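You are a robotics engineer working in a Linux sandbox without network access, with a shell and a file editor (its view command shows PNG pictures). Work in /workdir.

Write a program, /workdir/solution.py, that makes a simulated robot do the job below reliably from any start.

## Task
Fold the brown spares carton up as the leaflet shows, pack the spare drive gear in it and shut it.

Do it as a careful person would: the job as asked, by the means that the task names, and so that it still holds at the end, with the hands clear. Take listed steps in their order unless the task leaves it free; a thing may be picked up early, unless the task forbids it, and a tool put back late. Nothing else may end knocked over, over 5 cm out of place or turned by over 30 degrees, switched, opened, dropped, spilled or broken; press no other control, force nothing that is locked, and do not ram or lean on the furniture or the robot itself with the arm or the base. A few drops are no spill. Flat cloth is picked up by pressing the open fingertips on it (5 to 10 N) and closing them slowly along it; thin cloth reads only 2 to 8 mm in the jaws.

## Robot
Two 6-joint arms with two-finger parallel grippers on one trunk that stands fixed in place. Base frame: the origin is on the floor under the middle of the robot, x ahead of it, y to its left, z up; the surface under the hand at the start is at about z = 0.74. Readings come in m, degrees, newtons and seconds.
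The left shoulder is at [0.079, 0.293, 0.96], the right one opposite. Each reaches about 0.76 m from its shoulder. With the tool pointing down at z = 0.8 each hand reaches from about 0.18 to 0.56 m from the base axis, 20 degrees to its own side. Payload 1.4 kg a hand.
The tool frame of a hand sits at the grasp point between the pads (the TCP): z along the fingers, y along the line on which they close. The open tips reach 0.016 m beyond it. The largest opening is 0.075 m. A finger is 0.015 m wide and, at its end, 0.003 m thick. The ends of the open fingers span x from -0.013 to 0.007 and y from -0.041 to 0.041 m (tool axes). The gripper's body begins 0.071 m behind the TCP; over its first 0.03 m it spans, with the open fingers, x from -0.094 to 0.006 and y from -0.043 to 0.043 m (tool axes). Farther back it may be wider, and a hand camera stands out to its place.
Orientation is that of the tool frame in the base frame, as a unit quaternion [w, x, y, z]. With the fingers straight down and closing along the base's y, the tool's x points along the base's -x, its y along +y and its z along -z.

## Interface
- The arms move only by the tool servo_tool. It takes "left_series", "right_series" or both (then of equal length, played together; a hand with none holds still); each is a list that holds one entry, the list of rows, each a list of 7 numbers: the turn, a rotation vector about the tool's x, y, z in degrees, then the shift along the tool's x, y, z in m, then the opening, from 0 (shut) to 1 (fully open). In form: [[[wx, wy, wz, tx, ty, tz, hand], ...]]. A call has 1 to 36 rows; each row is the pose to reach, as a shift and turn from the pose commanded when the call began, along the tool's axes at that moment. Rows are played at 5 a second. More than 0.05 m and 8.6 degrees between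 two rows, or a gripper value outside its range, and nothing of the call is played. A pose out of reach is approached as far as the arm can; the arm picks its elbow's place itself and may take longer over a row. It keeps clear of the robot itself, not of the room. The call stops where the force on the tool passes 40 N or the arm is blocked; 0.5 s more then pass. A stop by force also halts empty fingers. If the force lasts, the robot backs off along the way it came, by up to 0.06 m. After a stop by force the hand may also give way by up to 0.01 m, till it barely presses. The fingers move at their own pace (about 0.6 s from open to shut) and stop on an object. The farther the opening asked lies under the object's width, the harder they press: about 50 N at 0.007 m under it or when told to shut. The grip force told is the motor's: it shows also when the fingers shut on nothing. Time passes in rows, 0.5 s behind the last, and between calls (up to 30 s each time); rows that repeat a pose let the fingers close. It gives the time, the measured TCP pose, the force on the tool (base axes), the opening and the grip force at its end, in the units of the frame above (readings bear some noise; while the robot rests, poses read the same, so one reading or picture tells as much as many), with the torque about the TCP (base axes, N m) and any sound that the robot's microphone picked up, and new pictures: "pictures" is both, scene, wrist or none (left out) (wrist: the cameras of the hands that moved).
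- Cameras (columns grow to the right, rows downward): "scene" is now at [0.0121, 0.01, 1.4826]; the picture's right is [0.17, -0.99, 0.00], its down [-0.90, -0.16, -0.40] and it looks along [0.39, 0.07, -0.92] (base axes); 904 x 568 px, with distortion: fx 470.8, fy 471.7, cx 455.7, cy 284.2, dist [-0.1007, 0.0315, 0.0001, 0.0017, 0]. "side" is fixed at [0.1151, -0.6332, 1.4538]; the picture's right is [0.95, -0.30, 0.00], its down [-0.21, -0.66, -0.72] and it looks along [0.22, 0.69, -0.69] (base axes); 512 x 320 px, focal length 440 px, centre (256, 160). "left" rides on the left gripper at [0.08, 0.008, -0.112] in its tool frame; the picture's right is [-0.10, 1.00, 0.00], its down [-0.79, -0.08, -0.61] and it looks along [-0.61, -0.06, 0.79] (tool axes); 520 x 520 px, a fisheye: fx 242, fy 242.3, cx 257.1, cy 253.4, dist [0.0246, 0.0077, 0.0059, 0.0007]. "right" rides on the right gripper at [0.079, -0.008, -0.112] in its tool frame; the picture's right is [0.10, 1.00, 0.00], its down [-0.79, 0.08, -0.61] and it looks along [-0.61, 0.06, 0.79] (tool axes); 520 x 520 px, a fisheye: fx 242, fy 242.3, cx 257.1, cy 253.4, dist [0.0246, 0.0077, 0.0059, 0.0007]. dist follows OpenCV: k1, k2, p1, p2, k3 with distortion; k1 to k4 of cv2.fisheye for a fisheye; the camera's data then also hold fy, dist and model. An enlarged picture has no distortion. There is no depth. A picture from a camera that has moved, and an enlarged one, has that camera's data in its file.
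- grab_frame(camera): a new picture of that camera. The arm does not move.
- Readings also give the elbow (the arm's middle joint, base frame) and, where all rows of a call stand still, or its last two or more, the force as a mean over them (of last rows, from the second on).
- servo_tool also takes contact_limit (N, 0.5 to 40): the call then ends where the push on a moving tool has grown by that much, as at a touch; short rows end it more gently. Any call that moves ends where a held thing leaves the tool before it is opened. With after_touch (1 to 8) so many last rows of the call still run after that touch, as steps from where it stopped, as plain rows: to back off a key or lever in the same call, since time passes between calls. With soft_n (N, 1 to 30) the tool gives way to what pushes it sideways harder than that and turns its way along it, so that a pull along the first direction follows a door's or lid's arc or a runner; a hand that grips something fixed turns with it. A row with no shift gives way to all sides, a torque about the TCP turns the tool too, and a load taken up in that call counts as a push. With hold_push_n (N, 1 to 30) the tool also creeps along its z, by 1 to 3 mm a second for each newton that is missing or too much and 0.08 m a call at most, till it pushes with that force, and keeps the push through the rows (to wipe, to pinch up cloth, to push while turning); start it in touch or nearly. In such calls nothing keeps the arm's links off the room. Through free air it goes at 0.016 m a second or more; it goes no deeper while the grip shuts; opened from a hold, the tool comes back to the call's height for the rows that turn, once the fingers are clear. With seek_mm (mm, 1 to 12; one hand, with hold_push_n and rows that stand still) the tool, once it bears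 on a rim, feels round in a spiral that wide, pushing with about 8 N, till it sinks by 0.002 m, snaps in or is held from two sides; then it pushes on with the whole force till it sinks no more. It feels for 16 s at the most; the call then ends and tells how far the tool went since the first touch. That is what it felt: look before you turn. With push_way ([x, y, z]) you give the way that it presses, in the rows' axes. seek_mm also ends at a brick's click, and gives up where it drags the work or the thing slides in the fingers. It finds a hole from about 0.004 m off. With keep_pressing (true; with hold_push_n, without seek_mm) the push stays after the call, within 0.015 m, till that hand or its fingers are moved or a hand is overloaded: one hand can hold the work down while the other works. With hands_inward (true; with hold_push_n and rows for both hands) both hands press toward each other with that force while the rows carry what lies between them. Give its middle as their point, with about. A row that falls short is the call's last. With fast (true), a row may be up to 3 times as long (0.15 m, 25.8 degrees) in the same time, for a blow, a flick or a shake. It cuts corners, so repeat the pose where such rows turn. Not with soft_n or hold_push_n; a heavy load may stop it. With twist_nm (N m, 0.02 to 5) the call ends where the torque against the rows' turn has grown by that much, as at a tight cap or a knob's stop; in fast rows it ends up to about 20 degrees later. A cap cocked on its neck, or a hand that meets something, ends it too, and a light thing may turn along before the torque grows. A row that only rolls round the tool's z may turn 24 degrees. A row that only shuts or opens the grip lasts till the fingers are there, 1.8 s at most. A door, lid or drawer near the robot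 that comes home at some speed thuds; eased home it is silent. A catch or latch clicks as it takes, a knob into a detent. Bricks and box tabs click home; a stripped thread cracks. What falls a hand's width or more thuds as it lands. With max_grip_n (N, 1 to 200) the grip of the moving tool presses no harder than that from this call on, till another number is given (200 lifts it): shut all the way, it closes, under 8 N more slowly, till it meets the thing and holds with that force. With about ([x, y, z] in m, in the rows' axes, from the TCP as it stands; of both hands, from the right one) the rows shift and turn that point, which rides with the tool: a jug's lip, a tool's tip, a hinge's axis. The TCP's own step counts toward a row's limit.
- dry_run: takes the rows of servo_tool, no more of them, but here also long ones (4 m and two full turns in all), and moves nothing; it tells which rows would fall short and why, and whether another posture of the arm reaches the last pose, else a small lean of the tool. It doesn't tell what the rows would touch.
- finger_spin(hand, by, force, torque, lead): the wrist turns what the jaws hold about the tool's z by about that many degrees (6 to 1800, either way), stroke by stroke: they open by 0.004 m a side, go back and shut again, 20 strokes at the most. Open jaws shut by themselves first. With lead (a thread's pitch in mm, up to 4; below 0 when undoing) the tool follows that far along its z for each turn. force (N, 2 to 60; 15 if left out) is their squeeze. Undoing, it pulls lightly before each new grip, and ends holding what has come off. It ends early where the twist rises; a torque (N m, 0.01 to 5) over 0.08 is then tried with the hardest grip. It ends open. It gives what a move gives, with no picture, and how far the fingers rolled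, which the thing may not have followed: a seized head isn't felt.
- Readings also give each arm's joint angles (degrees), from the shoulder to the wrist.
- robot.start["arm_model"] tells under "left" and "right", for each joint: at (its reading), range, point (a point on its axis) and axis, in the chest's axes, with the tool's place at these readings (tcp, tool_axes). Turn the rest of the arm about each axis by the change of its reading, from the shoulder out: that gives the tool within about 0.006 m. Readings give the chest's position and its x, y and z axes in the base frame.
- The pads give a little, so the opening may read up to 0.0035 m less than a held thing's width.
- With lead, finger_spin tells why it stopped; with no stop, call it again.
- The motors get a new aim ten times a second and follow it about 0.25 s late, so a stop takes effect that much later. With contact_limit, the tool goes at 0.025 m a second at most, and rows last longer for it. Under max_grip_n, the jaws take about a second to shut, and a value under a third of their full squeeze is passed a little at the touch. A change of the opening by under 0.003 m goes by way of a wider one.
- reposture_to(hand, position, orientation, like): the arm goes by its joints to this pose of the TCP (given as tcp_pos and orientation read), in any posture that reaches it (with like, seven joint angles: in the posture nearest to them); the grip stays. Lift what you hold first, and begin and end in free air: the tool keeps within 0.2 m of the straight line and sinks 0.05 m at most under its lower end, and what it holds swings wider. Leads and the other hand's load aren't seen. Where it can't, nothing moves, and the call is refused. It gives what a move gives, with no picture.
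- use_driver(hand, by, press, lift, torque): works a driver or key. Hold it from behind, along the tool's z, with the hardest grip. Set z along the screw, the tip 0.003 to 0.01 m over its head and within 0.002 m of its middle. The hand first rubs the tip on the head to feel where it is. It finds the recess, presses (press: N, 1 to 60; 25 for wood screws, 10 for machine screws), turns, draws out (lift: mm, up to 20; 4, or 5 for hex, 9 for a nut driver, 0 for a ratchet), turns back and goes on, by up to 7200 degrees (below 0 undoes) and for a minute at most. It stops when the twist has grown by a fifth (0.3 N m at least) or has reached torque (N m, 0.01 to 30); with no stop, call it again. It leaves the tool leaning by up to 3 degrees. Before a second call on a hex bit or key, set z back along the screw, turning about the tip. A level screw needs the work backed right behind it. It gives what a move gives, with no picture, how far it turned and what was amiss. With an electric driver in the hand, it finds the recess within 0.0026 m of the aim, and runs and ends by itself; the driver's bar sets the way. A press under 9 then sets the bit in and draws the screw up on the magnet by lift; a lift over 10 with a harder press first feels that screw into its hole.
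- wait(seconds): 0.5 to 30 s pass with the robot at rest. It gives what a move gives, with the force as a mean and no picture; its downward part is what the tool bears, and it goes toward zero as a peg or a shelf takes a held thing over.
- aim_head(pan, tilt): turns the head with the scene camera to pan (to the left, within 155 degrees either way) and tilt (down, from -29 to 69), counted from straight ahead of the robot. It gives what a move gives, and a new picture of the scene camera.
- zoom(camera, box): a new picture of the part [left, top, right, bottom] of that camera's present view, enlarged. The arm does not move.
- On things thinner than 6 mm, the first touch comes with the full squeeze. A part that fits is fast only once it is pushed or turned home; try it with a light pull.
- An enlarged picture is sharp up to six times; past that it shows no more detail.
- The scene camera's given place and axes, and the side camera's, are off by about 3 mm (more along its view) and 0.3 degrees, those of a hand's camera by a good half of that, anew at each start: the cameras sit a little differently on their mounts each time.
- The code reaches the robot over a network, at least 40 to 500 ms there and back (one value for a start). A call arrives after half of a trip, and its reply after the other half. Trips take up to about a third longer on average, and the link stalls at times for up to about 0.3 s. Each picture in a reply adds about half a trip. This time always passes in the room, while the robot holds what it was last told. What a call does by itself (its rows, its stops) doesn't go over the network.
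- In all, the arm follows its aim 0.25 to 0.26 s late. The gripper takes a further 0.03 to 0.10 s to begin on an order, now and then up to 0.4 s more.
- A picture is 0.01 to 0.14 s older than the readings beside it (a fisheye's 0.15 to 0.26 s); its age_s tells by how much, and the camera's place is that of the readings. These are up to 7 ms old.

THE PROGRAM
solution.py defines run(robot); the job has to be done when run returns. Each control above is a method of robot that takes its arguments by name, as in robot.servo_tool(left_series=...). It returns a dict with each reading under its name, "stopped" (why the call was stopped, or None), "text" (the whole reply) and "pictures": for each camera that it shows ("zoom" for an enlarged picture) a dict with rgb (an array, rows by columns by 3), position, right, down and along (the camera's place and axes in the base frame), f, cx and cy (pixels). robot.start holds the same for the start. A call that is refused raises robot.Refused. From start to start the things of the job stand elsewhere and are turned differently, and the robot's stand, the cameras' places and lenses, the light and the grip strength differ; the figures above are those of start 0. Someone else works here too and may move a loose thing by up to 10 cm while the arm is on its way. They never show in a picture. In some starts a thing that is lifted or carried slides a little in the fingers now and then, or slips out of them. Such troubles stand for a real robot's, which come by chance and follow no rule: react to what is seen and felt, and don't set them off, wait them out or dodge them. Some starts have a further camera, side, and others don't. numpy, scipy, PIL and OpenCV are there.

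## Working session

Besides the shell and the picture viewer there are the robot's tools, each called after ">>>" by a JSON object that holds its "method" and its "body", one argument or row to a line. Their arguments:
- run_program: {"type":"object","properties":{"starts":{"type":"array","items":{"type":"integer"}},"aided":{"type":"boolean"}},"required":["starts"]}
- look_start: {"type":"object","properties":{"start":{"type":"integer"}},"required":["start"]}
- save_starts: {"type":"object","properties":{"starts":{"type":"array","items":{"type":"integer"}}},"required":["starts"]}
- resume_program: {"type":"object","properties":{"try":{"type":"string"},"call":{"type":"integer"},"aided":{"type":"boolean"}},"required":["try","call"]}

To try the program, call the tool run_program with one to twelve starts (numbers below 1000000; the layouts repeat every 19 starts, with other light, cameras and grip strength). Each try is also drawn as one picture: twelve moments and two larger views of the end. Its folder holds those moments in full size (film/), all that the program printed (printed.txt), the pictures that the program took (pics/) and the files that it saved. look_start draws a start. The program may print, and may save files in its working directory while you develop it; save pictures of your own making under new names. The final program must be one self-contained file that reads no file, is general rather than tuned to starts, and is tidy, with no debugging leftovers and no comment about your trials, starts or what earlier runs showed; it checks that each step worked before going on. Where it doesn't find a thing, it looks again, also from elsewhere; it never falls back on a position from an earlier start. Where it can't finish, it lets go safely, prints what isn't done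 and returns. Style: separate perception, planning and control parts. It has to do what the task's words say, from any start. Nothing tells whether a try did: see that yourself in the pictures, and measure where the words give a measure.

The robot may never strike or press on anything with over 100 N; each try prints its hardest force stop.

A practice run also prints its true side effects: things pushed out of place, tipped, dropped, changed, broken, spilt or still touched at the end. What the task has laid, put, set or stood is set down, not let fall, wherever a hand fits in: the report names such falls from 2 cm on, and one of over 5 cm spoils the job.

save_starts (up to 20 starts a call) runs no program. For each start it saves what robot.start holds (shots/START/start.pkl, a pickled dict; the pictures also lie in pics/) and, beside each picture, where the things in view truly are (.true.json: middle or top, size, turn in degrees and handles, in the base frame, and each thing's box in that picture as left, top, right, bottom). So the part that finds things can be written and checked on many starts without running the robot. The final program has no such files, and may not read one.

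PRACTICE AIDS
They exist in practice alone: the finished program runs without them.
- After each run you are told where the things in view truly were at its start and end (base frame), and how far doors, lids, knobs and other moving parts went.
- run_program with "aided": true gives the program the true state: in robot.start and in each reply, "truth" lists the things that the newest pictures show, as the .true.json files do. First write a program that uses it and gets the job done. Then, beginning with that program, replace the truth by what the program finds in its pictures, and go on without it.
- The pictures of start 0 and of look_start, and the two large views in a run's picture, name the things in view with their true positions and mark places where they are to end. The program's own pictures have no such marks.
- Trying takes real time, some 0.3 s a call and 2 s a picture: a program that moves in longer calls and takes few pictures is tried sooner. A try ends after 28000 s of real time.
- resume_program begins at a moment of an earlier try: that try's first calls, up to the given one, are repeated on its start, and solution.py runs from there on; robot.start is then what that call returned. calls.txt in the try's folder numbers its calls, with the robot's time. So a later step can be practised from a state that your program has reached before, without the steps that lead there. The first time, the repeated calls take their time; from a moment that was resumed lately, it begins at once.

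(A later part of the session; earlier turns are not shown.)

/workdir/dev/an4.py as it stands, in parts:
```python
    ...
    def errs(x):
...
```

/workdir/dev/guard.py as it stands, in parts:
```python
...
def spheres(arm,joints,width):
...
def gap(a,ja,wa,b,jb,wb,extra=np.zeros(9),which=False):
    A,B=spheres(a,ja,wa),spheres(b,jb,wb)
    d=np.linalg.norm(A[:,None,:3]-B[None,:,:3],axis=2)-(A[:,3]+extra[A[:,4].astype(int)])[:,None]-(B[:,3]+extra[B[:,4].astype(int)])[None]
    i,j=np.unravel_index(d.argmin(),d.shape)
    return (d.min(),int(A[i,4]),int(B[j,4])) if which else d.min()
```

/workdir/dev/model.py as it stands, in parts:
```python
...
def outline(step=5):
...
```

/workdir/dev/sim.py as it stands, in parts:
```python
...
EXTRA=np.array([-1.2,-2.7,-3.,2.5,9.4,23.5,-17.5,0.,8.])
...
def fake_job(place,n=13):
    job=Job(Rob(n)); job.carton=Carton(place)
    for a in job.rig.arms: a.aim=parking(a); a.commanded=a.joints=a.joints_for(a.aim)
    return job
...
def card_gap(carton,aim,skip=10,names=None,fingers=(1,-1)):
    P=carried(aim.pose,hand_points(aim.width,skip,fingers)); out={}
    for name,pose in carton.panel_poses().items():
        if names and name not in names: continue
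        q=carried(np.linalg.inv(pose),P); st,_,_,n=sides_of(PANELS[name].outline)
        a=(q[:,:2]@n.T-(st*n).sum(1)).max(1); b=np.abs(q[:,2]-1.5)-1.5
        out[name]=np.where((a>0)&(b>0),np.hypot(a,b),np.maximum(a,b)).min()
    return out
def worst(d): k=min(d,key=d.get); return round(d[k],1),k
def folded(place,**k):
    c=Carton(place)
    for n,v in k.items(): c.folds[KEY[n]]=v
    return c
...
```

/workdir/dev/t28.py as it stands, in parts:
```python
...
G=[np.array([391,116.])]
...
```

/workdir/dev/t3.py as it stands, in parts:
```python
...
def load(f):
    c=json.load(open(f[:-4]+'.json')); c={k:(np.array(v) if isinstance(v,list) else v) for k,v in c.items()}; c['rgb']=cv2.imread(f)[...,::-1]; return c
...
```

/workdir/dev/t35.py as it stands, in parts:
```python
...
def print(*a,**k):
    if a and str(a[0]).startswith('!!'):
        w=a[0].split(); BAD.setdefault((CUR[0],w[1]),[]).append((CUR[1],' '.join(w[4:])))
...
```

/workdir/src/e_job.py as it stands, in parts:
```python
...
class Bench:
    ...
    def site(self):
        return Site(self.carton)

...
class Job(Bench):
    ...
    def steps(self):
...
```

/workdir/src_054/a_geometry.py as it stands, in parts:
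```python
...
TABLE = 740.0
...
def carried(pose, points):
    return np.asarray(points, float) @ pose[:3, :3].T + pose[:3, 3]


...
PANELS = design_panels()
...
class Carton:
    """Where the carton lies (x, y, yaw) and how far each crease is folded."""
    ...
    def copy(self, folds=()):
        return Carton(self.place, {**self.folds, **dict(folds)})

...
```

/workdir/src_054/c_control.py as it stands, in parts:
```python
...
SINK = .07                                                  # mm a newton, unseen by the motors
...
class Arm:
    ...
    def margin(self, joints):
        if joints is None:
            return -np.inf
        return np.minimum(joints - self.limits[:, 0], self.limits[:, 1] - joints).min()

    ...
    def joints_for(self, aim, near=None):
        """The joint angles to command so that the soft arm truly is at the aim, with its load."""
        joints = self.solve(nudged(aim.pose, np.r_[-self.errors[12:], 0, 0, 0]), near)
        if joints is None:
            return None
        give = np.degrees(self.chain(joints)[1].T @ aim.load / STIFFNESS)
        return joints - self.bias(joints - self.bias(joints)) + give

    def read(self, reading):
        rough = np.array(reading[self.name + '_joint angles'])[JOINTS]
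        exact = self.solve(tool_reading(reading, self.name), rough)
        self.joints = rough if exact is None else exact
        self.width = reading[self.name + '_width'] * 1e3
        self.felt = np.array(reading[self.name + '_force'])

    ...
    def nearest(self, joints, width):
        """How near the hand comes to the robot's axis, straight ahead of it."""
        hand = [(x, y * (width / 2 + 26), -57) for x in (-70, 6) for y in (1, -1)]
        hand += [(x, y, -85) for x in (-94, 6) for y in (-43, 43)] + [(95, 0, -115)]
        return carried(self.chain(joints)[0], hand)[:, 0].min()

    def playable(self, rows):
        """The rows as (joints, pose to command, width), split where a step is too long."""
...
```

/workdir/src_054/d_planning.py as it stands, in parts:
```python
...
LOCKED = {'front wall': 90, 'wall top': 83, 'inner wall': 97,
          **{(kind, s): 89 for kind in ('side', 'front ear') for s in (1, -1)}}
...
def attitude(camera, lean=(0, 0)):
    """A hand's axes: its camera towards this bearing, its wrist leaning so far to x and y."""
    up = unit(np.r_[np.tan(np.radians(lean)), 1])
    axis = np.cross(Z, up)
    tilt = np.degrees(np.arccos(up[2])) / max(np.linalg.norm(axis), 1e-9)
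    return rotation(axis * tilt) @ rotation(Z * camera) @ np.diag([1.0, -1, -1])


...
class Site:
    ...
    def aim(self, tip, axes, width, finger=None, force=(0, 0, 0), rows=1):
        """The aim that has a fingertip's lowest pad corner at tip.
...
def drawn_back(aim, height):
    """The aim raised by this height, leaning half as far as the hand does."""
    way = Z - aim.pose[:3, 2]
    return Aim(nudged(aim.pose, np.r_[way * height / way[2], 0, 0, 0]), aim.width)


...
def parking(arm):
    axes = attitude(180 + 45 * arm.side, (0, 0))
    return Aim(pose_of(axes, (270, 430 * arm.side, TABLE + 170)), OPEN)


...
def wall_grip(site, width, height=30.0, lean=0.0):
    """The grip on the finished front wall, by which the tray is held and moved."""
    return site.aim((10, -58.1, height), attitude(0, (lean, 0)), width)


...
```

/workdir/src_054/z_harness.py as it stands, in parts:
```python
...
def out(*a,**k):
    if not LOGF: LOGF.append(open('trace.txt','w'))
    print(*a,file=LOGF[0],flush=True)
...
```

```bash
cd /workdir; for s in 11 13 15 16 18; do echo == $s; awk '/after folding the back ears/{f=1} f{print} /after raising the front wall/{exit}' runs/054_start$s/trace.txt | grep "pressed\|TROUBLE\|NOTE\|held\|seating" | sed 's/\[.stopped.*//' | cut -c1-200; done
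```

```text
== 11
  NOTE 211 stopped in row 9 (right hand): the force on the tool passed its limit at 40 N (the readings are from after the stop); the commanded pose is now the measured one 
[211] TROUBLE a move was cut short ['roll_front_wall:1782', 'hold:1559', 'move:828', 'play:2053', 'play:810', 'cut_short:824'] | @=(343, 9, 741, 180, 0)
[219] held tip [ 5.5 16.7 -1.4] off [-1.4  3.1 -2. ] F [ 0.   6.9 27.9] w 0.0 | RBE=85 @=(344, 14, 741, 180, 0)
  NOTE 228 stopped in row 2 (left hand): the held thing left the tool; the commanded pose is now the measured one 
  NOTE 240 None ['heard: click, click']
[240] pressed -60.9 tip [-52.  -54.8  55. ] off [ 1.   1.  -2.4] F [ 0.2  2.  26.2] w 0.0 2 | LS=89 RS=89 WT=82 IW=98 @=(352, -44, 742, 181, 0)
[249] seating tip [  2.2 -52.1  54.3] off [ 4.  -1.4 -2.2] F [-0.3 -0.  27.1] w 0.0 2 | WT=90 IW=90
== 13
[206] held tip [ 3.  17.2 -0.6] off [-3.7  3.6 -1.3] F [-0.7  7.  26.4] w 0.0 | LBE=85 IW=23 @=(352, 8, 741, 180, 0)
[225] pressed -60.3 tip [-50.9 -56.   55.2] off [ 2.  -0.6 -2.1] F [-3.3 -1.5 27.1] w 0.0 0 | WT=62 IW=118 @=(363, -45, 741, 180, 0)
[228] pressed -60.0 tip [-51.3 -57.1  54.2] off [ 1.6  2.2 -3.1] F [-3.6 -2.7 29.8] w 0.0 0 | WT=69 IW=111 @=(362, -45, 741, 180, 0)
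[231] pressed -59.8 tip [-50.9 -49.6  53.2] off [ 2.1  1.1 -4.1] F [-2.4 -1.8 29.6] w 0.0 0 | LS=89 RS=89 WT=77 IW=103 @=(362, -46, 742, 180, 0)
  NOTE 234 None ['heard: click, click']
[234] pressed -59.5 tip [-49.  -53.6  51.9] off [ 3.9  0.8 -5.2] F [-2.5 -1.2 29.4] w 0.0 2 | WT=80 IW=100 @=(361, -46, 741, 180, 0)
[242] seating tip [  2.8 -51.1  54.6] off [ 4.5 -0.5 -2. ] F [ 0.1 -0.4 26.4] w 0.0 2 | WT=90 IW=90
== 15
[212] held tip [ 6.6 18.7 -0.9] off [-0.2  4.7 -1.5] F [ 0.7  6.  26.9] w 0.6 | @=(343, -5, 741, 179, 0)
[231] pressed -60.0 tip [-50.5 -54.1  54.4] off [ 2.9  0.6 -3. ] F [-1.5  0.4 26.3] w 0.9 0 | WT=68 IW=112 @=(351, -56, 742, 179, 0)
[234] pressed -60.2 tip [-50.7 -57.2  53. ] off [ 2.6  2.2 -4.3] F [-2.1 -0.  28.3] w 0.9 0 | LS=89 RS=89 WT=78 IW=102
  NOTE 235 None ['heard: click, click']
[242] seating tip [ -0.9 -50.7  53.2] off [ 1.2 -0.2 -3.4] F [-0.8  0.3 25.1] w 0.6 2 | WT=89 IW=92
== 16
[225] held tip [ 3.8 18.6 -1.9] off [-3.   4.8 -2.5] F [ 0.2  6.9 24.5] w 0.0 | @=(330, -6, 741, 1, 0)
  NOTE 235 stopped in row 2 (right hand): the held thing left the tool; the commanded pose is now the measured one 
  NOTE 246 None ['heard: click, click']
[246] pressed -58.4 tip [-49.5 -51.4  54.3] off [ 3.6  1.8 -3.1] F [ 0.   0.9 27. ] w 0.6 2 | LBE=85 LS=89 RS=89 WT=81 IW=99 @=(339, 50, 741, 2, 0)
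[255] seating tip [  0.8 -52.6  55.4] off [ 2.6 -1.9 -1.2] F [ 0.1  0.7 27.6] w 0.0 2 | WT=90 IW=90 @=(339, 50, 742, 2, 0)
== 18
[227] held tip [ 6.6 17.1 -0.7] off [-0.3  3.5 -1.4] F [ 1.2  7.2 27.6] w 0.0 | @=(345, 8, 741, 178, 0)
  NOTE 236 stopped in row 2 (left hand): the held thing left the tool; the commanded pose is now the measured one 
  NOTE 248 None ['heard: click, click']
[248] pressed -58.7 tip [-48.2 -50.4  54.1] off [ 4.7  3.2 -3.3] F [ 1.8  0.2 27. ] w 0.0 2 | LS=89 RS=89 WT=82 IW=98 @=(353, -47, 741, 180, 0)
[257] seating tip [  1.3 -59.8  55.1] off [ 3.2  0.6 -1.5] F [ 0.6  1.7 28. ] w 0.0 2 | WT=92 IW=89 @=(353, -47, 742, 180, 0)
```

```bash
cd /workdir; for s in 13 18; do echo == $s; awk '/after packing/{f=1} f{print}' runs/054_start$s/trace.txt | sed 's/\[.stopped.*//' | cut -c1-250; done; for s in 3 11 15 16; do echo == $s; awk '/after packing/{f=1} f{print}' runs/054_start$s/trace.txt | sed 's/\[.stopped.*//' | grep -v "seating\|seen"| cut -c1-230; done
```

```text
== 13
[339] CHECKPOINT after packing the gear call 339 t 951.5 | LFE=90 RFE=90 LBE=86 RBE=86 LS=89 RS=89 FW=90 WT=87 IW=92 BW=34 LID=4 FL=65 LW=88 RW=89 @=(351, 22, 741, 180, 0)
[343] under tip [ 14.3 179.2  48.5] off [-0.7  0.4 -1.2] F [-2.7  1.  -1.8] w 0.0 | LID=3
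[344] wall up tip [ 15.1  55.4 106. ] off [ 0.  -0.4  0.7] F [ 0.1  2.4 -0.2] w 0.0 | LBE=90 RBE=90 BW=90 LID=8
[345] wings in tip [ 4.7 22.6 84.3] off [-0.4 -0.5 -1.4] F [-1.4 -0.3  2.1] w 0.0 | LID=54
[347] tucked tip [ 5.5  6.1 81.1] off [ 0.1 -7.4 12.2] F [ 0.3  5.5 11.2] w 0.0 tip [ 15.5 -53.8  62.6] off [ 0.6 -1.7 -2.4] F [-3.8 -0.7 -5.9] w 0.0 | IW=93 LID=56 FL=112 @=(351, 37, 741, 180, 0)
[348] home tip [ 6.3 -1.1 82.2] off [  0.8 -11.8  24.6] F [-0.6 12.8 23.5] w 0.0 | LID=51 FL=60 @=(351, 46, 741, 180, 0)
[350] back off | LBE=89 RBE=89 BW=76 LID=36 FL=62 @=(351, 47, 741, 180, 0)
[354] seen [340.1  45.3 180.9] 0.51 BW~3 LID~86 | BW=48 LID=29 @=(351, 47, 741, 181, 0)
[358] under tip [  3.8 137.3  54.5] off [-1.2  0.2  0.8] F [-0.4  1.   1.2] w 0.0 | LBE=86 RBE=86
  NOTE 359 stopped in row 16 (right hand): the force on the tool passed its limit at 45 N (the readings are from after the stop); the commanded pose is now the measured one 
[359] TROUBLE a move was cut short ['close_lid:1966', 'move:828', 'play:2053', 'play:810', 'cut_short:824'] | LBE=96 RBE=97 WT=86 BW=91 LID=51 @=(349, 59, 741, 179, 0)
[367] seen [337.2  64.  179.8] 0.54 BW~17 LID~98 | LBE=88 RBE=88 BW=48 LID=29 FL=50 @=(348, 63, 741, 179, 0)
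[371] under tip [  6.2 112.3  63.9] off [1.1 0.3 1.5] F [-0.8  0.6  3.2] w 0.0 | LBE=86 RBE=86 BW=2 LID=24 FL=103
[372] wall up tip [ 1.7 -0.  54.9] off [-12.5 -12.9  14.5] F [ 2.3 -0.8 12.1] w 0.0 | BW=0 LID=93 FL=154 LW=72 @=(349, 64, 741, 180, 0)
[373] wings in tip [16.6 26.2 79.8] off [ 1.8  2.7 -5.6] F [-1.8 -1.6 -1.2] w 0.0 | BW=8 LID=43 LW=76
[375] tucked tip [14.3 12.  68.6] off [-0.6 -2.4  0.2] F [1.4 0.7 2. ] w 0.0 tip [  5.5 -44.5  72.3] off [0.3 6.8 6.7] F [0.9 0.9 0.2] w 0.0 |
[376] home tip [14.6 12.1 55.1] off [-0.3 -0.3 -1.5] F [-3.2 -0.6 -0.5] w 0.0 |
[378] back off | FL=81
[380] seen [337.8  62.3 180.6] 0.66 BW~3 LID~39 | LID=32 FL=63 @=(349, 63, 741, 180, 0)
[380] FAILED Trouble('the lid does not stay shut') ['run:2068', 'shut:1987', 'require:40'] | LFE=90 RFE=90 LBE=86 RBE=86 LS=89 RS=89 FW=90 WT=86 IW=93 BW=8 LID=32 FL=63 LW=76 RW=89 @=(349, 63, 741, 180, 0)
== 18
[347] CHECKPOINT after packing the gear call 347 t 892.0 | LFE=90 RFE=90 LBE=86 RBE=86 LS=89 RS=89 FW=90 WT=88 IW=91 BW=34 FL=66 LW=88 RW=89 @=(339, 20, 741, 180, 0)
[351] under tip [ 16.7 182.   43.6] off [ 1.8 -1.5  0.5] F [0.  1.3 1.8] w 0.0 |
[352] wall up tip [  5.6  58.8 107.8] off [0.5 0.3 2. ] F [ 1.9  1.8 -0.7] w 0.0 | LBE=90 RBE=90 BW=90 LID=4
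[353] wings in tip [16.  22.1 84. ] off [ 1.1 -1.1 -1.6] F [-1.7 -0.3  2.1] w 0.0 | LID=55
[355] tucked tip [ 6.8  5.9 81.9] off [ 1.5 -7.7 13. ] F [ 0.8  5.7 13.4] w 0.0 tip [ 14.8 -54.3  61.2] off [-0.2 -2.1 -3.8] F [ 1.2 -3.3 -2.2] w 0.0 | LID=54 FL=112 @=(339, 36, 741, 180, 0)
[356] home tip [ 7.5 -0.  82.8] off [  1.9 -10.8  25.2] F [ 0.2 11.4 23.7] w 0.0 | LID=50 FL=54 @=(339, 44, 741, 180, 0)
[358] back off | LBE=89 RBE=89 BW=76 LID=35 FL=57 @=(339, 45, 741, 180, 0)
[362] seen [337.8  25.9 181.4] 0.52 BW~27 LID~94 | RBE=86 BW=48 LID=28 @=(340, 45, 741, 181, 0)
[366] under tip [  8.8  84.3 109.2] off [  3.  -17.   38.3] F [-2.4 -0.7 19.8] w 0.0 | LBE=86 LID=94 FL=100
[367] wall up tip [ 6.2 -9.4 73.6] off [  0.7 -20.3  28.7] F [-0.9 -6.5 10.3] w 0.0 | LBE=167 RBE=167 BW=25 LID=126 FL=74 LW=111 RW=111 @=(340, 44, 741, 181, 0)
[368] wings in tip [ 5.2 18.2 90.1] off [-0.  -4.5  4.2] F [-0.2 -2.   4.4] w 0.0 | LBE=153 RBE=153 FL=71
[370] tucked tip [ 5.6  0.3 82.5] off [  0.4 -13.   13.3] F [ 0.5 -2.   7.1] w 0.0 tip [  5.5 -45.4  72.4] off [0.4 6.  6.9] F [-0.1  0.1  1.9] w 0.0 | LBE=162 RBE=162 BW=18 FL=70
[371] home tip [ 5.4 -6.7 77.1] off [  0.1 -17.5  19.4] F [ 1.6 -3.2  9. ] w 0.0 | LBE=165 RBE=165 IW=92 BW=23
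[373] back off | BW=25 LID=113 FL=61 LW=101 RW=102 @=(339, 21, 741, 181, 0)
[377] seen [338.6  28.1 183.7] 0.39 BW~24 LID~77 |
[381] under tip [  6.5 121.7  72.6] off [1.5 0.2 0.2] F [ 0.1 -0.   2.4] w 0.0 |
[382] wall up tip [ 5.6 12.9 63.8] off [0.5 0.8 4.5] F [2.4 3.3 5.4] w 0.0 | LBE=172 RBE=172 BW=52 LID=114 LW=109 RW=109 @=(337, 36, 741, 181, 0)
[383] wings in tip [15.3 27.2 80.5] off [ 0.4  3.7 -4.9] F [-1.8 -0.8 -1.7] w 0.0 |
[385] tucked tip [15.5 11.2 68.9] off [ 0.5 -3.2  0.4] F [4.2 2.5 2. ] w 0.0 tip [  4.9 -45.   72.6] off [-0.2  6.4  7. ] F [1.4 1.3 0.9] w 0.0 | @=(337, 26, 741, 182, 0)
[386] home tip [ 5.5  7.2 63.2] off [ 0.4 -4.6  6.3] F [0.6 2.9 9.1] w 0.0 | BW=54 LW=116 RW=116 @=(337, 28, 741, 182, 0)
[388] back off | LBE=166 RBE=165 BW=38 LID=99 LW=100 RW=100
[390] seen [335.6  23.  182.6] 0.75 BW~33 LID~68 | RBE=104 BW=24 LID=78 LW=88 RW=89
[390] FAILED Trouble('the lid does not stay shut') ['run:2068', 'shut:1987', 'require:40'] | LFE=90 RFE=90 LBE=166 RBE=104 LS=89 RS=89 FW=90 WT=88 IW=92 BW=24 LID=78 FL=61 LW=88 RW=89 @=(337, 28, 741, 182, 0)
== 3
[383] CHECKPOINT after packing the gear call 383 t 927.1 | LFE=90 RFE=90 LBE=85 RBE=86 LS=89 RS=89 FW=90 WT=86 IW=93 BW=33 LID=4 FL=65 LW=89 RW=90 @=(338, 20, 741, 181, 0)
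[387] under tip [ 14.  180.5  47.6] off [-1.  -0.3  0.6] F [ 0.3 -0.   2. ] w 0.0 |
[388] wall up tip [  5.1  56.1 107.6] off [ 0.  -0.4  2. ] F [ 2.7  1.9 -0.3] w 0.0 | LBE=90 RBE=90 BW=89 LID=8
[389] wings in tip [15.1 21.8 86.7] off [ 0.1 -1.4  1. ] F [-1.8  0.1  3.5] w 0.0 | BW=90 LID=51
[391] tucked tip [ 5.4 12.8 71.6] off [ 0.4 -1.4  3.1] F [1.1 4.5 4.3] w 0.0 tip [  6.8 -48.8  67.4] off [1.6 2.9 2.2] F [-3.2 -3.2 -2.5] w 0.0 | LID=73 FL=114 @=(338, 21, 741, 181, 0)
[392] home tip [15.1 10.9 58.3] off [ 0.1 -1.3  1.6] F [-0.7 -0.2  3.6] w 0.0 | LID=90 FL=90
[394] back off | LBE=89 RBE=89 BW=88 LID=91 FL=88
[403] CHECKPOINT after shutting the lid call 403 t 990.4 | LFE=90 RFE=90 LBE=90 RBE=90 LS=89 RS=89 FW=90 WT=92 IW=89 BW=88 LID=92 FL=86 LW=89 RW=90 @=(338, 21, 741, 181, 0)
== 11
[338] CHECKPOINT after packing the gear call 338 t 828.4 | LFE=90 RFE=90 LBE=85 RBE=86 LS=89 RS=89 FW=90 WT=87 IW=92 BW=34 LID=4 FL=64 LW=89 RW=89 @=(338, 22, 741, 181, 0)
[342] under tip [ 14.7 178.3  52.1] off [-0.2  0.9  0.5] F [-0.4  0.   1.4] w 0.0 |
[343] wall up tip [ 15.6  55.3 106.9] off [ 0.7 -0.9  1.4] F [-0.9  1.6  1.7] w 0.0 | LBE=90 RBE=90 BW=90 LID=8
[344] wings in tip [ 5.  23.1 85.6] off [-0.  -0.1 -0.1] F [-0.1 -0.7  2.6] w 0.0 | LID=53
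[346] tucked tip [15.8 12.4 71.2] off [ 0.8 -1.9  2.6] F [0.1 3.4 5.4] w 0.0 tip [  5.8 -49.5  67.2] off [0.7 2.2 1.9] F [ 0.3 -2.9  1.2] w 0.0 | IW=93 LID=74 FL=109
[347] home tip [15.6 10.3 57.7] off [ 0.6 -1.9  1. ] F [0.7 2.3 4.5] w 0.0 | LID=90 FL=90
[349] back off | LBE=89 RBE=89 BW=88 FL=89
[358] CHECKPOINT after shutting the lid call 358 t 892.2 | LFE=90 RFE=90 LBE=90 RBE=90 LS=89 RS=89 FW=90 WT=92 IW=89 BW=88 LID=92 FL=86 LW=89 RW=88 @=(338, 23, 741, 181, 0)
== 15
[331] CHECKPOINT after packing the gear call 331 t 932.4 | LFE=90 RFE=90 LBE=86 RBE=86 LS=89 RS=89 FW=90 WT=85 IW=94 BW=33 LID=4 FL=65 LW=89 RW=89 @=(342, 12, 741, 179, 0)
[335] under tip [  4.3 181.6  46.4] off [-0.8  1.3 -1.2] F [0.2 0.2 1.5] w 0.0 |
[336] wall up tip [  5.4  55.1 106. ] off [ 0.4 -0.5  0.7] F [1.8 0.6 0.3] w 0.0 | LBE=90 RBE=90 BW=90 LID=8
[337] wings in tip [15.1 22.8 85.1] off [ 0.2 -0.3 -0.5] F [-0.5  0.2  1.9] w 0.0 | LID=52
[339] tucked tip [ 5.6 12.7 70.1] off [ 0.5 -1.6  1.7] F [1.3 6.  5.7] w 0.0 tip [  6.2 -49.9  67.2] off [1.1 1.8 1.9] F [-0.  -2.7 -0.5] w 0.0 | LID=72 FL=115 @=(342, 13, 741, 179, 0)
[340] home tip [ 5.6 11.6 57.8] off [ 0.5 -0.6  1.1] F [1.4 1.8 3.5] w 0.0 | LID=88 FL=91
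[342] back off | LBE=89 RBE=89 BW=87 LID=89 FL=90
[351] CHECKPOINT after shutting the lid call 351 t 1001.9 | LFE=90 RFE=90 LBE=90 RBE=90 LS=89 RS=89 FW=90 WT=90 IW=90 BW=88 LID=92 FL=86 LW=89 RW=89 @=(342, 13, 741, 179, 0)
== 16
[353] CHECKPOINT after packing the gear call 353 t 875.7 | LFE=90 RFE=90 LBE=86 RBE=86 LS=89 RS=89 FW=90 WT=86 IW=93 BW=30 LID=-2 FL=53 LW=89 RW=88 @=(330, 3, 741, 1, 0)
[357] under tip [ 16.1 192.2  30.7] off [ 1.1  1.5 -0.6] F [ 0.2 -0.2  1.4] w 0.0 |
[358] wall up tip [ 14.8  61.3 106.5] off [-0.3  0.5  0.4] F [1.6 2.3 1.1] w 0.0 | LBE=90 RBE=90 BW=89 LID=4
[359] wings in tip [14.5 22.4 85.8] off [-0.5 -0.8  0.2] F [0.1 0.1 3. ] w 0.0 | BW=90 LID=52
[361] tucked tip [ 5.2  5.6 78.9] off [-0.  -7.9 10. ] F [ 1.3  5.3 11.2] w 0.0 tip [  6.3 -53.4  62.4] off [ 1.2 -1.3 -2.7] F [ 0.9 -2.2 -2.7] w 0.0 | LID=58 FL=116 @=(330, -10, 741, 2, 0)
[362] home tip [ 5.8 -1.  79.4] off [  0.3 -11.9  21.8] F [-0.5 11.9 21.2] w 0.0 | LID=55 FL=59 @=(330, -18, 741, 1, 0)
[364] back off | LBE=89 RBE=89 BW=77 LID=38 FL=64 @=(329, -18, 741, 1, 0)
[370] under tip [ 14.3 127.   91.4] off [-0.7  0.5  1.8] F [-1.3  0.9  1.4] w 0.0 |
[371] wall up tip [ 5.1 28.8 92.2] off [-0.   0.   0.2] F [2.5 1.9 2. ] w 0.0 | LBE=89 RBE=89 BW=88 LID=42
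[372] wings in tip [13.5 23.5 84.8] off [-1.4  0.2 -0.8] F [ 0.9 -0.   2.8] w 0.0 | LBE=90 RBE=90 BW=90 LID=51
[374] tucked tip [ 5.1  5.9 78.6] off [-0.1 -7.8  9.7] F [ 1.  5. 10.] w 0.0 tip [ 15.8 -50.9  65. ] off [ 0.8  1.  -0.2] F [-0.  -0.6 -2.5] w 0.0 | LID=57 FL=124 @=(329, -30, 741, 1, 0)
[375] home tip [ 5.6 -0.4 80.9] off [  0.1 -11.2  23.2] F [ 0.5 12.6 21.7] w 0.0 | LID=50 FL=74 @=(329, -40, 741, 0, 0)
[377] back off | LBE=88 RBE=88 BW=74 LID=37 FL=70 @=(329, -41, 741, 0, 0)
[385] under tip [ 16.3 132.7  89. ] off [1.3 1.  0.3] F [-2.   1.2  0.8] w 0.0 | RBE=86
[386] wall up tip [ 5.7 33.4 96.4] off [0.6 0.3 0.9] F [3.4 2.1 1.1] w 0.0 | LBE=89 RBE=89 BW=88 LID=40
[387] wings in tip [15.2 23.5 83.6] off [ 0.3  0.1 -1.9] F [3.2 2.2 1.7] w 0.0 | LBE=90 RBE=90 BW=90 LID=54
[389] tucked tip [ 6.1 13.1 70.1] off [ 1.  -1.2  1.6] F [1.1 4.2 4. ] w 0.0 tip [  5.8 -48.7  67.2] off [0.8 3.  1.9] F [-1.2 -2.8 -0.3] w 0.0 | LID=73 FL=113
[390] home tip [15.2 11.5 57.8] off [ 0.2 -0.7  1.1] F [-0.2  0.   2.8] w 0.0 | LID=88 FL=93
[392] back off | LBE=89 RBE=89 BW=87 FL=91
[403] CHECKPOINT after shutting the lid call 403 t 1023.6 | LFE=90 RFE=90 LBE=90 RBE=90 LS=89 RS=89 FW=90 WT=90 IW=90 BW=88 LID=92 FL=86 LW=88 RW=88 @=(329, -41, 741, 0, 0)
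```

```bash
cd /workdir; cat dev/guard.py | head -40; cat dev/t36.py
```

```text
def link_poses(arm,joints):
    pose=np.eye(4); out=[]
    for point,axis,angle in zip(arm.points,arm.axes,joints-arm.zero):
        pose=pose@turn_about(point,axis*angle); out.append(pose)
    return out
def spheres(arm,joints,width):
    L=link_poses(arm,joints); T=L[5]@arm.tool; P=[carried(L[i],arm.points[i]) for i in range(6)]
    S=[]
    def add(k,pts,r):
        for p in np.atleast_2d(pts): S.append((*p,r,k))
    for s in (1,-1):
        add(0,carried(T,[(0,s*(width/2+3),8),(-8,s*(width/2+4),-12)]),10)
        add(0,carried(T,[(-6,s*(width/2+6),-35),(-30,s*(width/2+6),-35),(-6,s*(width/2+6),-58),(-30,s*(width/2+6),-58),(-55,s*(width/2+6),-58)]),14)
    add(1,carried(T,[(x,y,-88) for x in (-76,-44,-12) for y in (-25,0,25)]),20)
    add(2,carried(T,[(80,8*arm.side,-116)]),20); add(3,carried(T,[(20,4*arm.side,-112),(50,6*arm.side,-112)]),9)
    add(4,carried(T,[(-44,0,z) for z in (-115,-140,-165)]),32)
    a5=L[4][:3,:3]@arm.axes[4]; a4=L[3][:3,:3]@arm.axes[3]
    add(5,[P[4]],25); add(6,[P[4]-a5*75],25); add(7,[P[3]+a4*20,P[3]-a4*20],36)
    add(8,[P[3]+(P[2]-P[3])*t for t in np.linspace(.15,1,7)],35)
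    return np.array(S)
def gap(a,ja,wa,b,jb,wb,extra=np.zeros(9),which=False):
    A,B=spheres(a,ja,wa),spheres(b,jb,wb)
    d=np.linalg.norm(A[:,None,:3]-B[None,:,:3],axis=2)-(A[:,3]+extra[A[:,4].astype(int)])[:,None]-(B[:,3]+extra[B[:,4].astype(int)])[None]
    i,j=np.unravel_index(d.argmin(),d.shape)
    return (d.min(),int(A[i,4]),int(B[j,4])) if which else d.min()
exec(open('/workdir/dev/sim.py').read())
import itertools
res=[]
job=fake_job([340,0,180]); W,P=job.front,job.back
park=P.joints_for(parking(P))
for Xc,Yc,turn in itertools.product((335,350,365),(0,-35,-70),(0,-12,-24)):
  job.carton=Carton([Xc,Yc,180+turn]); site=job.site
  pts=np.concatenate([carried(site.pose,np.c_[PANELS[n].outline,0*PANELS[n].outline[:,0]]) for n in ('floor','lid','flap',('wing',1),('wing',-1))])
  for xw,lw in ((10,32),(10,42),(22,32),(22,40)):
    wa=site.aim((xw,-58.1,22),attitude(0,(lw,0)),0)._replace(width=8.5); jw=W.joints_for(wa)
    if W.margin(jw)<10: continue
    for xp,lp,ly,cam in itertools.product((-55,),(0,-6),(0,6),(60,75,90,110)):
      g=[];m=[];far=0
      for f,h in ((28,0),(0,0),(0,35)):
        pa=site.aim((xp,-56,60),attitude(cam,(lp,ly)),0,None,(0,0,-f))
        if h: pa=drawn_back(pa,h)
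        j=P.joints_for(pa)
        if P.margin(j)<0: g=None;break
        g.append(gap(W,jw,8.5,P,j,0,EXTRA)); m.append(min(P.margin(j),j[2]-25))
        S=spheres(P,j,0); S=S[S[:,4]<5]; far=max(far,(S[:,0]+S[:,3]-np.maximum(S[:,2]-TABLE,0)*.25).max())
      if g is None: continue
      sw=min(gap(W,jw,8.5,P,q,0,EXTRA) for q in np.linspace(park,j,10))
      res.append((min(min(g),sw,min(m)*1.5,W.nearest(jw,8)-155,470-far+10,pts[:,0].min()-145),Xc,Yc,turn,xw,lw,xp,lp,ly,cam,np.round(g),round(sw),np.round(m),round(W.nearest(jw,8)),round(W.margin(jw)),round(far),round(pts[:,0].min())))
res.sort(key=lambda r:-r[0])
for r in res[:25]: print(round(r[0]),*r[1:])
print()
for r in [r for r in res if r[3]==0][:8]: print(round(r[0]),*r[1:])
print()
for r in [r for r in res if r[8]==0][:8]: print(round(r[0]),*r[1:])
```

```bash
cd /workdir; cat dev/off.py; cat dev/t34.py; ls runs/054_start13 | head -50 | tr '\n' ' '
```

```text
import pickle,sys
exec(open('/workdir/solution.py').read())
class Fake:
    Refused=Exception
    def __init__(s,n): s.start=pickle.load(open(f'/workdir/shots/{n}/start.pkl','rb'))
def true_carton(n):
    import json
    t=[t for t in json.load(open(glob.glob(f'/workdir/shots/{n}/pics/*scene*.true.json')[0]))['things'] if t['name']=='brown spares carton'][0]
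    return Carton([t['centre'][0]*1e3,t['centre'][1]*1e3,t['yaw']])
import pickle,sys
exec(open(sys.argv[1]).read())
INV={v:k for k,v in KEY.items()}
for d in sorted(g for r in sys.argv[2:] for g in glob.glob(f'/workdir/runs/{r}*')):
  sh=[];bad=[];errs=[];last=None
  for f in sorted(glob.glob(d+'/view*.pkl')):
    pic,pose,pivot,place,folds,tf,T,loose=pickle.load(open(f,'rb'))
    key=(round(place[0]),round(place[1]),tuple(loose),round(sum(tf.values())))
    if not loose or key==last or not tf: continue
    last=key
    g,share=track_carton(Carton(place,folds),View(pic,pose.copy(),pivot.copy(),(.5,.05)),loose)[:2]
    sh.append(share); e={INV[k]:g.folds[k]-tf.get(INV[k],0) for k in loose}
    errs+=[abs(v) for k,v in e.items() if k not in('WT',)]
    b=[f'{k}{tf.get(k,0):.0f}{v:+.0f}' for k,v in e.items() if abs(v)>6]
    if b: bad.append(f[-7:-4]+':'+','.join(b))
  if sh: print(d[14:],len(sh),'share',round(min(sh),2),round(float(np.median(sh)),2),'err',round(float(np.median(errs)),1),*bad,flush=True)
calls.txt film film.png log.pkl pics printed.txt solution.py trace.txt view012.pkl view026.pkl view037.pkl view048.pkl view058.pkl view068.pkl view078.pkl view090.pkl view101.pkl view110.pkl view119.pkl view129.pkl view142.pkl view163.pkl view185.pkl view195.pkl view204.pkl view207.pkl view239.pkl view245.pkl view255.pkl view264.pkl view274.pkl view277.pkl view284.pkl view286.pkl view288.pkl view295.pkl view297.pkl view299.pkl view301.pkl view309.pkl view311.pkl view314.pkl view321.pkl view323.pkl view326.pkl view336.pkl view352.pkl view354.pkl view365.pkl view367.pkl 
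```

```bash
cd /workdir; cat > dev/t44.py <<'E'
exec(open('/workdir/dev/sim.py').read())
import re
job=fake_job([340,0,180]); Lf,R=job.rig.left,job.rig.right
class U(pickle.Unpickler):
    def persistent_load(s,k): return None
def ck(s,step):
    for l in open(f'/workdir/runs/054_start{s}/trace.txt'):
        if 'CHECKPOINT after '+step in l: t=l.split(' t ')[1].split()[0]
    f=max(glob.glob(f'/workdir/state/{t}_*.pkl'),key=os.path.getmtime); return U(open(f,'rb')).load()[0]
if __name__=='__main__' and len(sys.argv)<2:
  for s in (0,4,3,11,13,15,16,18):
    job=ck(s,'folding the back ears'); job.carton=Carton([352,-48*job.site.near,90+90*job.site.near]); site=job.site; W,P=job.front,job.back
    jw=W.joints_for(wall_grip(site,0,19,40)); out=[]
    for inward in (1,-3.5,5):
      for f,h in ((0,35),(0,6),(0,0),(17,0),(28,0)):
        pa=site.aim((-53,-60+inward,59.5-SINK*f),attitude(62,(0,2)),0,None,(0,0,-f))
        if h: pa=drawn_back(pa,h)
        out.append(gap(W,jw,8.5,P,P.joints_for(pa),0,EXTRA,True))
    print(s,'errW',W.errors[[0,1,2,3,4,5,12,13,14]],'errP',P.errors[[0,1,2,3,4,5,12,13,14]]); print('    ',' '.join(f'{g[0]:.0f}({g[1]}{g[2]})' for g in out))
E
python dev/t44.py
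```

```text
0 errW [ 1.5 -1.5  1.6 -3.9  1.   1.1 -2.  -1.8 -2. ] errP [-1.5  0.4 -0.1  1.8 -2.  -2.   2.2  1.4 -0.2]
     15(52) 5(11) 2(11) -3(11) -3(11) 13(52) 5(11) 2(11) -2(11) -2(11) 17(52) 5(11) 2(11) -3(11) -3(11)
4 errW [ 3.1 -1.5  1.6 -3.8  1.7 -0.8 -2.3 -2.  -1.2] errP [-2.2  0.3  0.7  3.9 -0.1 -0.9  3.8  1.8 -0.8]
     8(52) 2(11) -3(11) -10(11) -11(11) 5(52) 2(11) -2(11) -9(11) -9(11) 10(52) 2(11) -2(11) -10(11) -11(11)
3 errW [ 1.5 -0.7  0.7 -3.2  2.4  0.1 -0.9 -0.   1.1] errP [-0.3  0.8 -0.6  1.3  1.   5.8  0.7  0.   1.9]
     28(10) 17(11) 14(11) 10(11) 9(11) 28(10) 16(11) 13(11) 9(11) 9(11) 28(10) 17(11) 14(11) 10(11) 9(11)
11 errW [ 1.3 -0.9  1.  -3.   3.1 -1.4 -1.8 -2.8  1.3] errP [-0.8 -0.6  0.6 -0.3 -0.2  2.6  1.3  2.6 -0.3]
     22(10) 14(11) 11(11) 5(11) 5(11) 23(10) 13(11) 10(11) 5(11) 4(11) 22(10) 14(11) 11(11) 6(11) 5(11)
13 errW [ 0.8  0.9 -0.3  3.4  2.3  0.4  1.2 -2.  -0.7] errP [ 0.2 -0.5  0.9  1.3 -0.2 -2.4 -0.2  2.2 -0.5]
     35(11) 21(11) 20(11) 20(11) 20(12) 34(52) 22(11) 20(11) 19(12) 17(12) 35(11) 21(11) 20(11) 19(11) 21(11)
15 errW [-1.2 -0.1  0.4  1.4  1.  -0.5  1.8 -0.1 -0.9] errP [ 0.3 -1.4  1.4 -3.3 -2.4  2.3 -1.9  0.   0.2]
     43(11) 29(11) 27(11) 26(11) 27(11) 43(11) 29(11) 27(11) 26(11) 26(58) 43(11) 29(11) 28(11) 26(11) 27(11)
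16 errW [-0.6 -0.2 -0.1 -0.9  0.7 -0.6  1.2  2.2 -0.8] errP [-0.1 -0.8  0.2 -4.8 -3.7 -1.7 -2.4 -1.4  0.3]
     29(62) 23(11) 21(11) 19(11) 20(11) 30(62) 23(11) 21(11) 18(11) 19(11) 29(62) 23(11) 21(11) 20(11) 20(11)
18 errW [-0.2 -0.2  0.6  0.2  0.5  0.4 -0.1 -0.7 -1.2] errP [ 0.5 -0.5  0.5 -0.4  0.5  1.6 -0.1  0.5 -0.4]
     35(11) 20(11) 19(11) 18(11) 19(11) 35(11) 20(11) 19(11) 18(11) 19(11) 36(11) 21(11) 19(11) 18(11) 19(11)
```

```bash
cd /workdir; cat > dev/t45.py <<'E'
exec(open('/workdir/dev/sim.py').read())
class U(pickle.Unpickler):
    def persistent_load(s,k): return None
E_={}
for f in sorted(glob.glob('/workdir/state/*.pkl'),key=os.path.getmtime):
    try: job,i,*_=U(open(f,'rb')).load()
    except Exception as e: continue
    if i==2 and len(job.rig.left.errors)==15:
        e=np.array([job.rig.left.errors,job.rig.right.errors]); E_[tuple(np.round(e[:,[0,3,5]].ravel()/2))]=e
E_=np.array(list(E_.values())); print(E_.shape); print(E_.std((0,1))); np.save('/workdir/dev/errs.npy',E_)
for e in E_: print(e[0,:6],e[1,:6])
E
python dev/t45.py
```

```text
(18, 2, 15)
[1.3 0.9 0.7 2.7 1.8 1.7 0.  0.  0.  0.  0.  0.  1.9 1.5 0.8]
[ 0.2 -0.4  1.  -2.  -1.5  1.4] [ 0.1 -0.2  0.3  1.   1.9  1.8]
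[-0.2 -0.2  0.6  0.2  0.5  0.4] [ 0.5 -0.5  0.5 -0.4  0.5  1.6]
[ 0.8  0.9 -0.3  3.4  2.3  0.4] [ 0.2 -0.5  0.9  1.3 -0.2 -2.4]
[ 1.5 -1.5  1.6 -3.9  1.   1.1] [-1.5  0.4 -0.1  1.8 -2.  -2. ]
[ 1.3 -0.9  1.1 -3.1  3.  -1.4] [-0.7 -0.6  0.7 -0.3 -0.   2.7]
[ 1.5 -0.7  0.7 -3.2  2.4  0.1] [-0.3  0.8 -0.6  1.3  1.   5.8]
[-0.9  0.1  0.2  1.4  1.  -0.4] [ 0.1 -1.6  1.2 -2.9 -2.3  2.2]
[-0.1 -0.9  0.3 -4.7 -3.5 -1.4] [-0.7 -0.3  0.2 -1.1  0.5 -0.8]
[ 1.3 -0.8  0.4 -1.9  1.4  0.4] [ 0.1  1.3 -0.5  2.1  0.3 -0.6]
[ 2.1 -2.5  2.6 -3.9  1.7 -0.3] [-0.9  2.1 -0.9  3.6 -0.  -0.9]
[-1.2 -0.1  0.4  1.4  1.  -0.5] [ 0.3 -1.4  1.4 -3.3 -2.4  2.3]
[ 1.4 -1.5  1.6 -3.8  0.9  1. ] [-1.5  0.3 -0.   1.8 -2.  -1.9]
[-0.  -1.4  1.1 -5.3 -3.6 -1.1] [-0.1 -0.  -0.3 -0.8  0.7 -0.5]
[ 1.6 -0.9  1.1 -3.2  3.1 -0.9] [-0.4 -0.1  0.1 -0.3 -0.1  2.7]
[ 3.2 -1.4  1.4 -3.8  1.6 -0.7] [-2.4  0.2  0.8  3.9 -0.1 -1.1]
[-0.1 -0.8  0.2 -4.8 -3.7 -1.7] [-0.6 -0.2 -0.1 -0.9  0.7 -0.6]
[ 3.1 -1.5  1.6 -3.8  1.7 -0.8] [-2.2  0.3  0.7  3.9 -0.1 -0.9]
[ 1.3 -0.9  1.  -3.   3.1 -1.4] [-0.8 -0.6  0.6 -0.3 -0.2  2.6]
```

```bash
cd /workdir; cat > dev/t46.py <<'E'
import sys
src=open('/workdir/dev/t28.py').read().split('for yaw in')[0]; ARG=sys.argv[1:]; sys.argv=sys.argv[:1]; exec(src)
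import collections
ER=np.load('/workdir/dev/errs.npy')[[0,1,2,3,4,5,7,8,9,10,16]]; ER=ER*int(ARG[0])
RES=collections.defaultdict(list); CUR={}
def fplay(self,rows,aims,**kw):
    tr={a:a.playable(t) for a,t in rows.items()}; n=max(map(len,tr.values())); worst=(999,); body=999
    for i in sorted({*range(0,n,2),n-1}):
        J={a:(tr[a][min(i,len(tr[a])-1)][0],tr[a][min(i,len(tr[a])-1)][2]) if a in tr else (a.commanded,a.aim.width) for a in self.arms}
        if abs(J[self.left][0][0]-J[self.right][0][0])<999: worst=min(worst,gap(self.left,*J[self.left],self.right,*J[self.right],EXTRA,True))
        for a in tr: body=min(body,a.nearest(*J[a]))
    for a in tr: a.commanded=a.joints=tr[a][-1][0]; a.width=max(2.5,tr[a][-1][2])
    for a,aim in aims.items(): a.aim=aim
    fr=[f for f in traceback.extract_stack() if f.name not in('fplay','move','swing','<module>','pl','park','hold','work','withdraw','turn_panel','clamp')][-1]
    k=(fr.name,fr.lineno); CUR[k]=(min(CUR.get(k,((999,),))[0],worst),min(CUR.get(k,(0,999))[1],body))
for e in ER:
  G[0]=np.array([490,310.]); FIRST[0]=True; job=JOB[0]=fake_job([300,0,180]); CUR.clear()
  for a,v in zip(job.rig.arms,e): a.errors=v.copy(); a.commanded=a.joints=a.joints_for(a.aim)
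  for name,step in job.steps()[2:][slice(*eval(ARG[1]))]:
    if name.startswith('raising the front') and job.carton.place[0]==300: job.carton.place[0]=344
    if name.startswith('shutting') and job.carton.place[0]==300: job.carton=Carton([340,20,180]).copy({**LOCKED,'back wall':33,'lid':4,'flap':65})
    try: step()
    except Trouble as t: print('FAIL',name,t)
  for k,v in CUR.items(): RES[k].append(v)
for k,v in RES.items():
    g=sorted(x[0] for x in v); b=sorted(x[1] for x in v)
    if g[0][0]<18 or b[0]<180: print(k,'gap',[round(x[0]) for x in g[:4]],g[0][1:],'med',round(g[len(g)//2][0]),'body',np.round(b[:3]))
E
(time timeout 570 python dev/t46.py 1 "(0,10)" > /tmp/a.txt 2>&1 & timeout 570 python dev/t46.py -1 "(0,10)" > /tmp/b.txt 2>&1; wait); cat /tmp/a.txt; echo; cat /tmp/b.txt
```

```text
('pinch', 1683) gap [247, 248, 253, 254] (5, 2) med 257 body [176. 181. 183.]
('roll_front_wall', 1790) gap [-4, -2, -1, 7] (5, 6) med 7 body [228. 230. 232.]
('roll_front_wall', 1793) gap [6, 8, 9, 12] (5, 6) med 13 body [220. 223. 225.]
('roll_front_wall', 1795) gap [14, 18, 19, 20] (5, 5) med 21 body [222. 224. 227.]
('press_tabs', 1808) gap [-12, -11, -3, 6] (1, 1) med 10 body [214. 219. 220.]
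('press_tabs', 1810) gap [-10, -8, -2, 7] (1, 1) med 11 body [349. 351. 351.]
('press_tabs', 1813) gap [2, 4, 11, 13] (1, 0) med 17 body [193. 198. 199.]
('lift_back_wall', 1845) gap [11, 15, 18, 18] (5, 0) med 30 body [241. 243. 243.]
('fold_flap', 1877) gap [11, 17, 17, 20] (5, 6) med 24 body [235. 235. 236.]
('fold_flap', 1879) gap [11, 17, 17, 20] (5, 6) med 24 body [200. 201. 201.]

('pinch', 1681) gap [211, 215, 216, 221] (5, 2) med 226 body [176. 177. 186.]
('_ff', 55) gap [146, 147, 149, 153] (5, 5) med 154 body [176. 177. 186.]
('pinch', 1683) gap [230, 234, 235, 239] (5, 2) med 243 body [163. 164. 173.]
('pinch', 1684) gap [235, 239, 239, 244] (5, 2) med 248 body [177. 179. 188.]
('pinch', 1692) gap [211, 215, 216, 221] (5, 2) med 226 body [173. 174. 183.]
('scoop_side', 1727) gap [290, 293, 294, 299] (5, 2) med 302 body [180. 180. 190.]
('scoop_side', 1732) gap [47, 48, 51, 52] (1, 6) med 54 body [180. 180. 190.]
('roll_front_wall', 1790) gap [8, 8, 9, 10] (0, 1) med 13 body [218. 219. 227.]
('roll_front_wall', 1793) gap [8, 11, 12, 13] (0, 1) med 15 body [219. 219. 219.]
('roll_front_wall', 1795) gap [14, 14, 16, 17] (5, 5) med 22 body [222. 223. 224.]
('press_tabs', 1805) gap [291, 295, 296, 301] (5, 2) med 305 body [175. 175. 184.]
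('press_tabs', 1808) gap [9, 17, 18, 22] (1, 1) med 25 body [215. 216. 220.]
('press_tabs', 1810) gap [9, 17, 17, 25] (1, 1) med 25 body [352. 354. 357.]
('open_wide', 872) gap [283, 287, 288, 293] (5, 2) med 298 body [175. 175. 184.]
('lift_back_wall', 1845) gap [3, 3, 5, 5] (5, 0) med 10 body [239. 241. 243.]
('fold_flap', 1877) gap [7, 11, 16, 17] (5, 6) med 18 body [234. 235. 236.]
('fold_flap', 1879) gap [7, 11, 16, 17] (5, 6) med 18 body [201. 203. 203.]
real	0m35.776s
user	0m35.239s
sys	0m0.116s
```

```bash
cd /workdir; cat > dev/t47.py <<'E'
exec(open('/workdir/dev/sim.py').read())
rng=np.random.default_rng(int(sys.argv[1]))
job=fake_job([340,0,180]); W,P=job.front,job.back
park=P.joints_for(parking(P))
def ev(v):
    Xc,Yc,turn,lw,zw,xp,lp,cam=v
    c=job.carton=folded([Xc,Yc,180+turn],LS=86,RS=86,LFE=89,RFE=89,LBE=86,RBE=86); site=job.site
    pts=np.concatenate([carried(site.pose,np.c_[PANELS[n].outline,0*PANELS[n].outline[:,0]]) for n in ('floor','lid','flap',('wing',1),('wing',-1))])
    wa=wall_grip(site,0,zw,lw)._replace(width=8.5); jw=W.joints_for(wa)
    if W.margin(jw)<0: return -99,
    g=[];m=[W.margin(jw)];far=0
    for f,h in ((30,0),(0,0),(0,35)):
        pa=site.aim((xp,-58,59.5-SINK*f),attitude(cam,(lp,2)),0,None,(0,0,-f))
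        if h: pa=drawn_back(pa,h)
        j=P.joints_for(pa)
        if P.margin(j)<0: return -99,
        g.append(gap(W,jw,8.5,P,j,0,EXTRA)); m.append(min(P.margin(j),j[2]-25))
        S=spheres(P,j,0); S=S[S[:,4]<5]; far=max(far,(S[:,0]+S[:,3]-np.maximum(S[:,2]-TABLE,0)*.25).max())
    sw=min(gap(W,jw,8.5,P,q,0,EXTRA) for q in np.linspace(park,j,10))
    cg=worst(card_gap(c,wa,8,[('side',1)]))[0]
    return min(min(g),sw+3,min(m)*2.6,W.nearest(jw,8)-150,470-far+25,pts[:,0].min()-130,(505-pts[:,0].max()),cg*5)-.3*abs(lp)-.05*abs(turn),np.round(g),round(sw),np.round(m),round(W.nearest(jw,8)),round(far),np.round([pts[:,0].min(),pts[:,0].max()]),cg
lo=np.array([320,-80,-20,30,17,-62,-8,40]); hi=np.array([375,0,20,50,26,-50,4,130])
print('old',ev([352,-48,0,40,19,-53,0,62]))
for v in ([352,-48,0,40,19,-53,0,62],[345,-60,0,42,22,-60,0,85]):
    v=np.array(v,float); e=ev(v)
    for i in range(450):
        w=np.clip(v+rng.normal(size=8)*[5,7,3,2,1.5,3,1.5,6]*(1 if i<200 else .4)*(rng.random(8)<.6),lo,hi); f=ev(w)
        if f[0]>e[0]: e,v=f,w
    print(np.round(v),round(e[0],1),*e[1:],flush=True)
E
(timeout 570 python dev/t47.py 1 > /tmp/a.txt 2>&1 & timeout 570 python dev/t47.py 2 > /tmp/b.txt 2>&1; wait); cat /tmp/a.txt; echo; cat /tmp/b.txt
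```

```text
old (np.float64(18.848078429610776), array([19., 19., 36.]), 36, array([53., 24., 20., 13.]), 190, 449, array([233., 471.]), np.float64(27.7))
[353. -63.  -4.  50.  17. -55.  -0.  67.] 39.5 [40. 42. 57.] 57 [48. 27. 23. 16.] 190 454 [219. 459.] 13.1
[349. -78.  -9.  50.  22. -62.  -2.  85.] 41.8 [43. 47. 60.] 60 [49. 27. 23. 17.] 193 451 [198. 438.] 17.0

old (np.float64(18.848078429610776), array([19., 19., 36.]), 36, array([53., 24., 20., 13.]), 190, 449, array([233., 471.]), np.float64(27.7))
[351. -80.  -8.  50.  19. -62.  -1.  82.] 42.3 [43. 46. 60.] 60 [50. 28. 24. 18.] 193 452 [204. 444.] 14.2
[351. -78.  -8.  50.  17. -62.  -1.  83.] 42.4 [43. 47. 61.] 61 [50. 27. 24. 17.] 194 451 [204. 444.] 13.1
```

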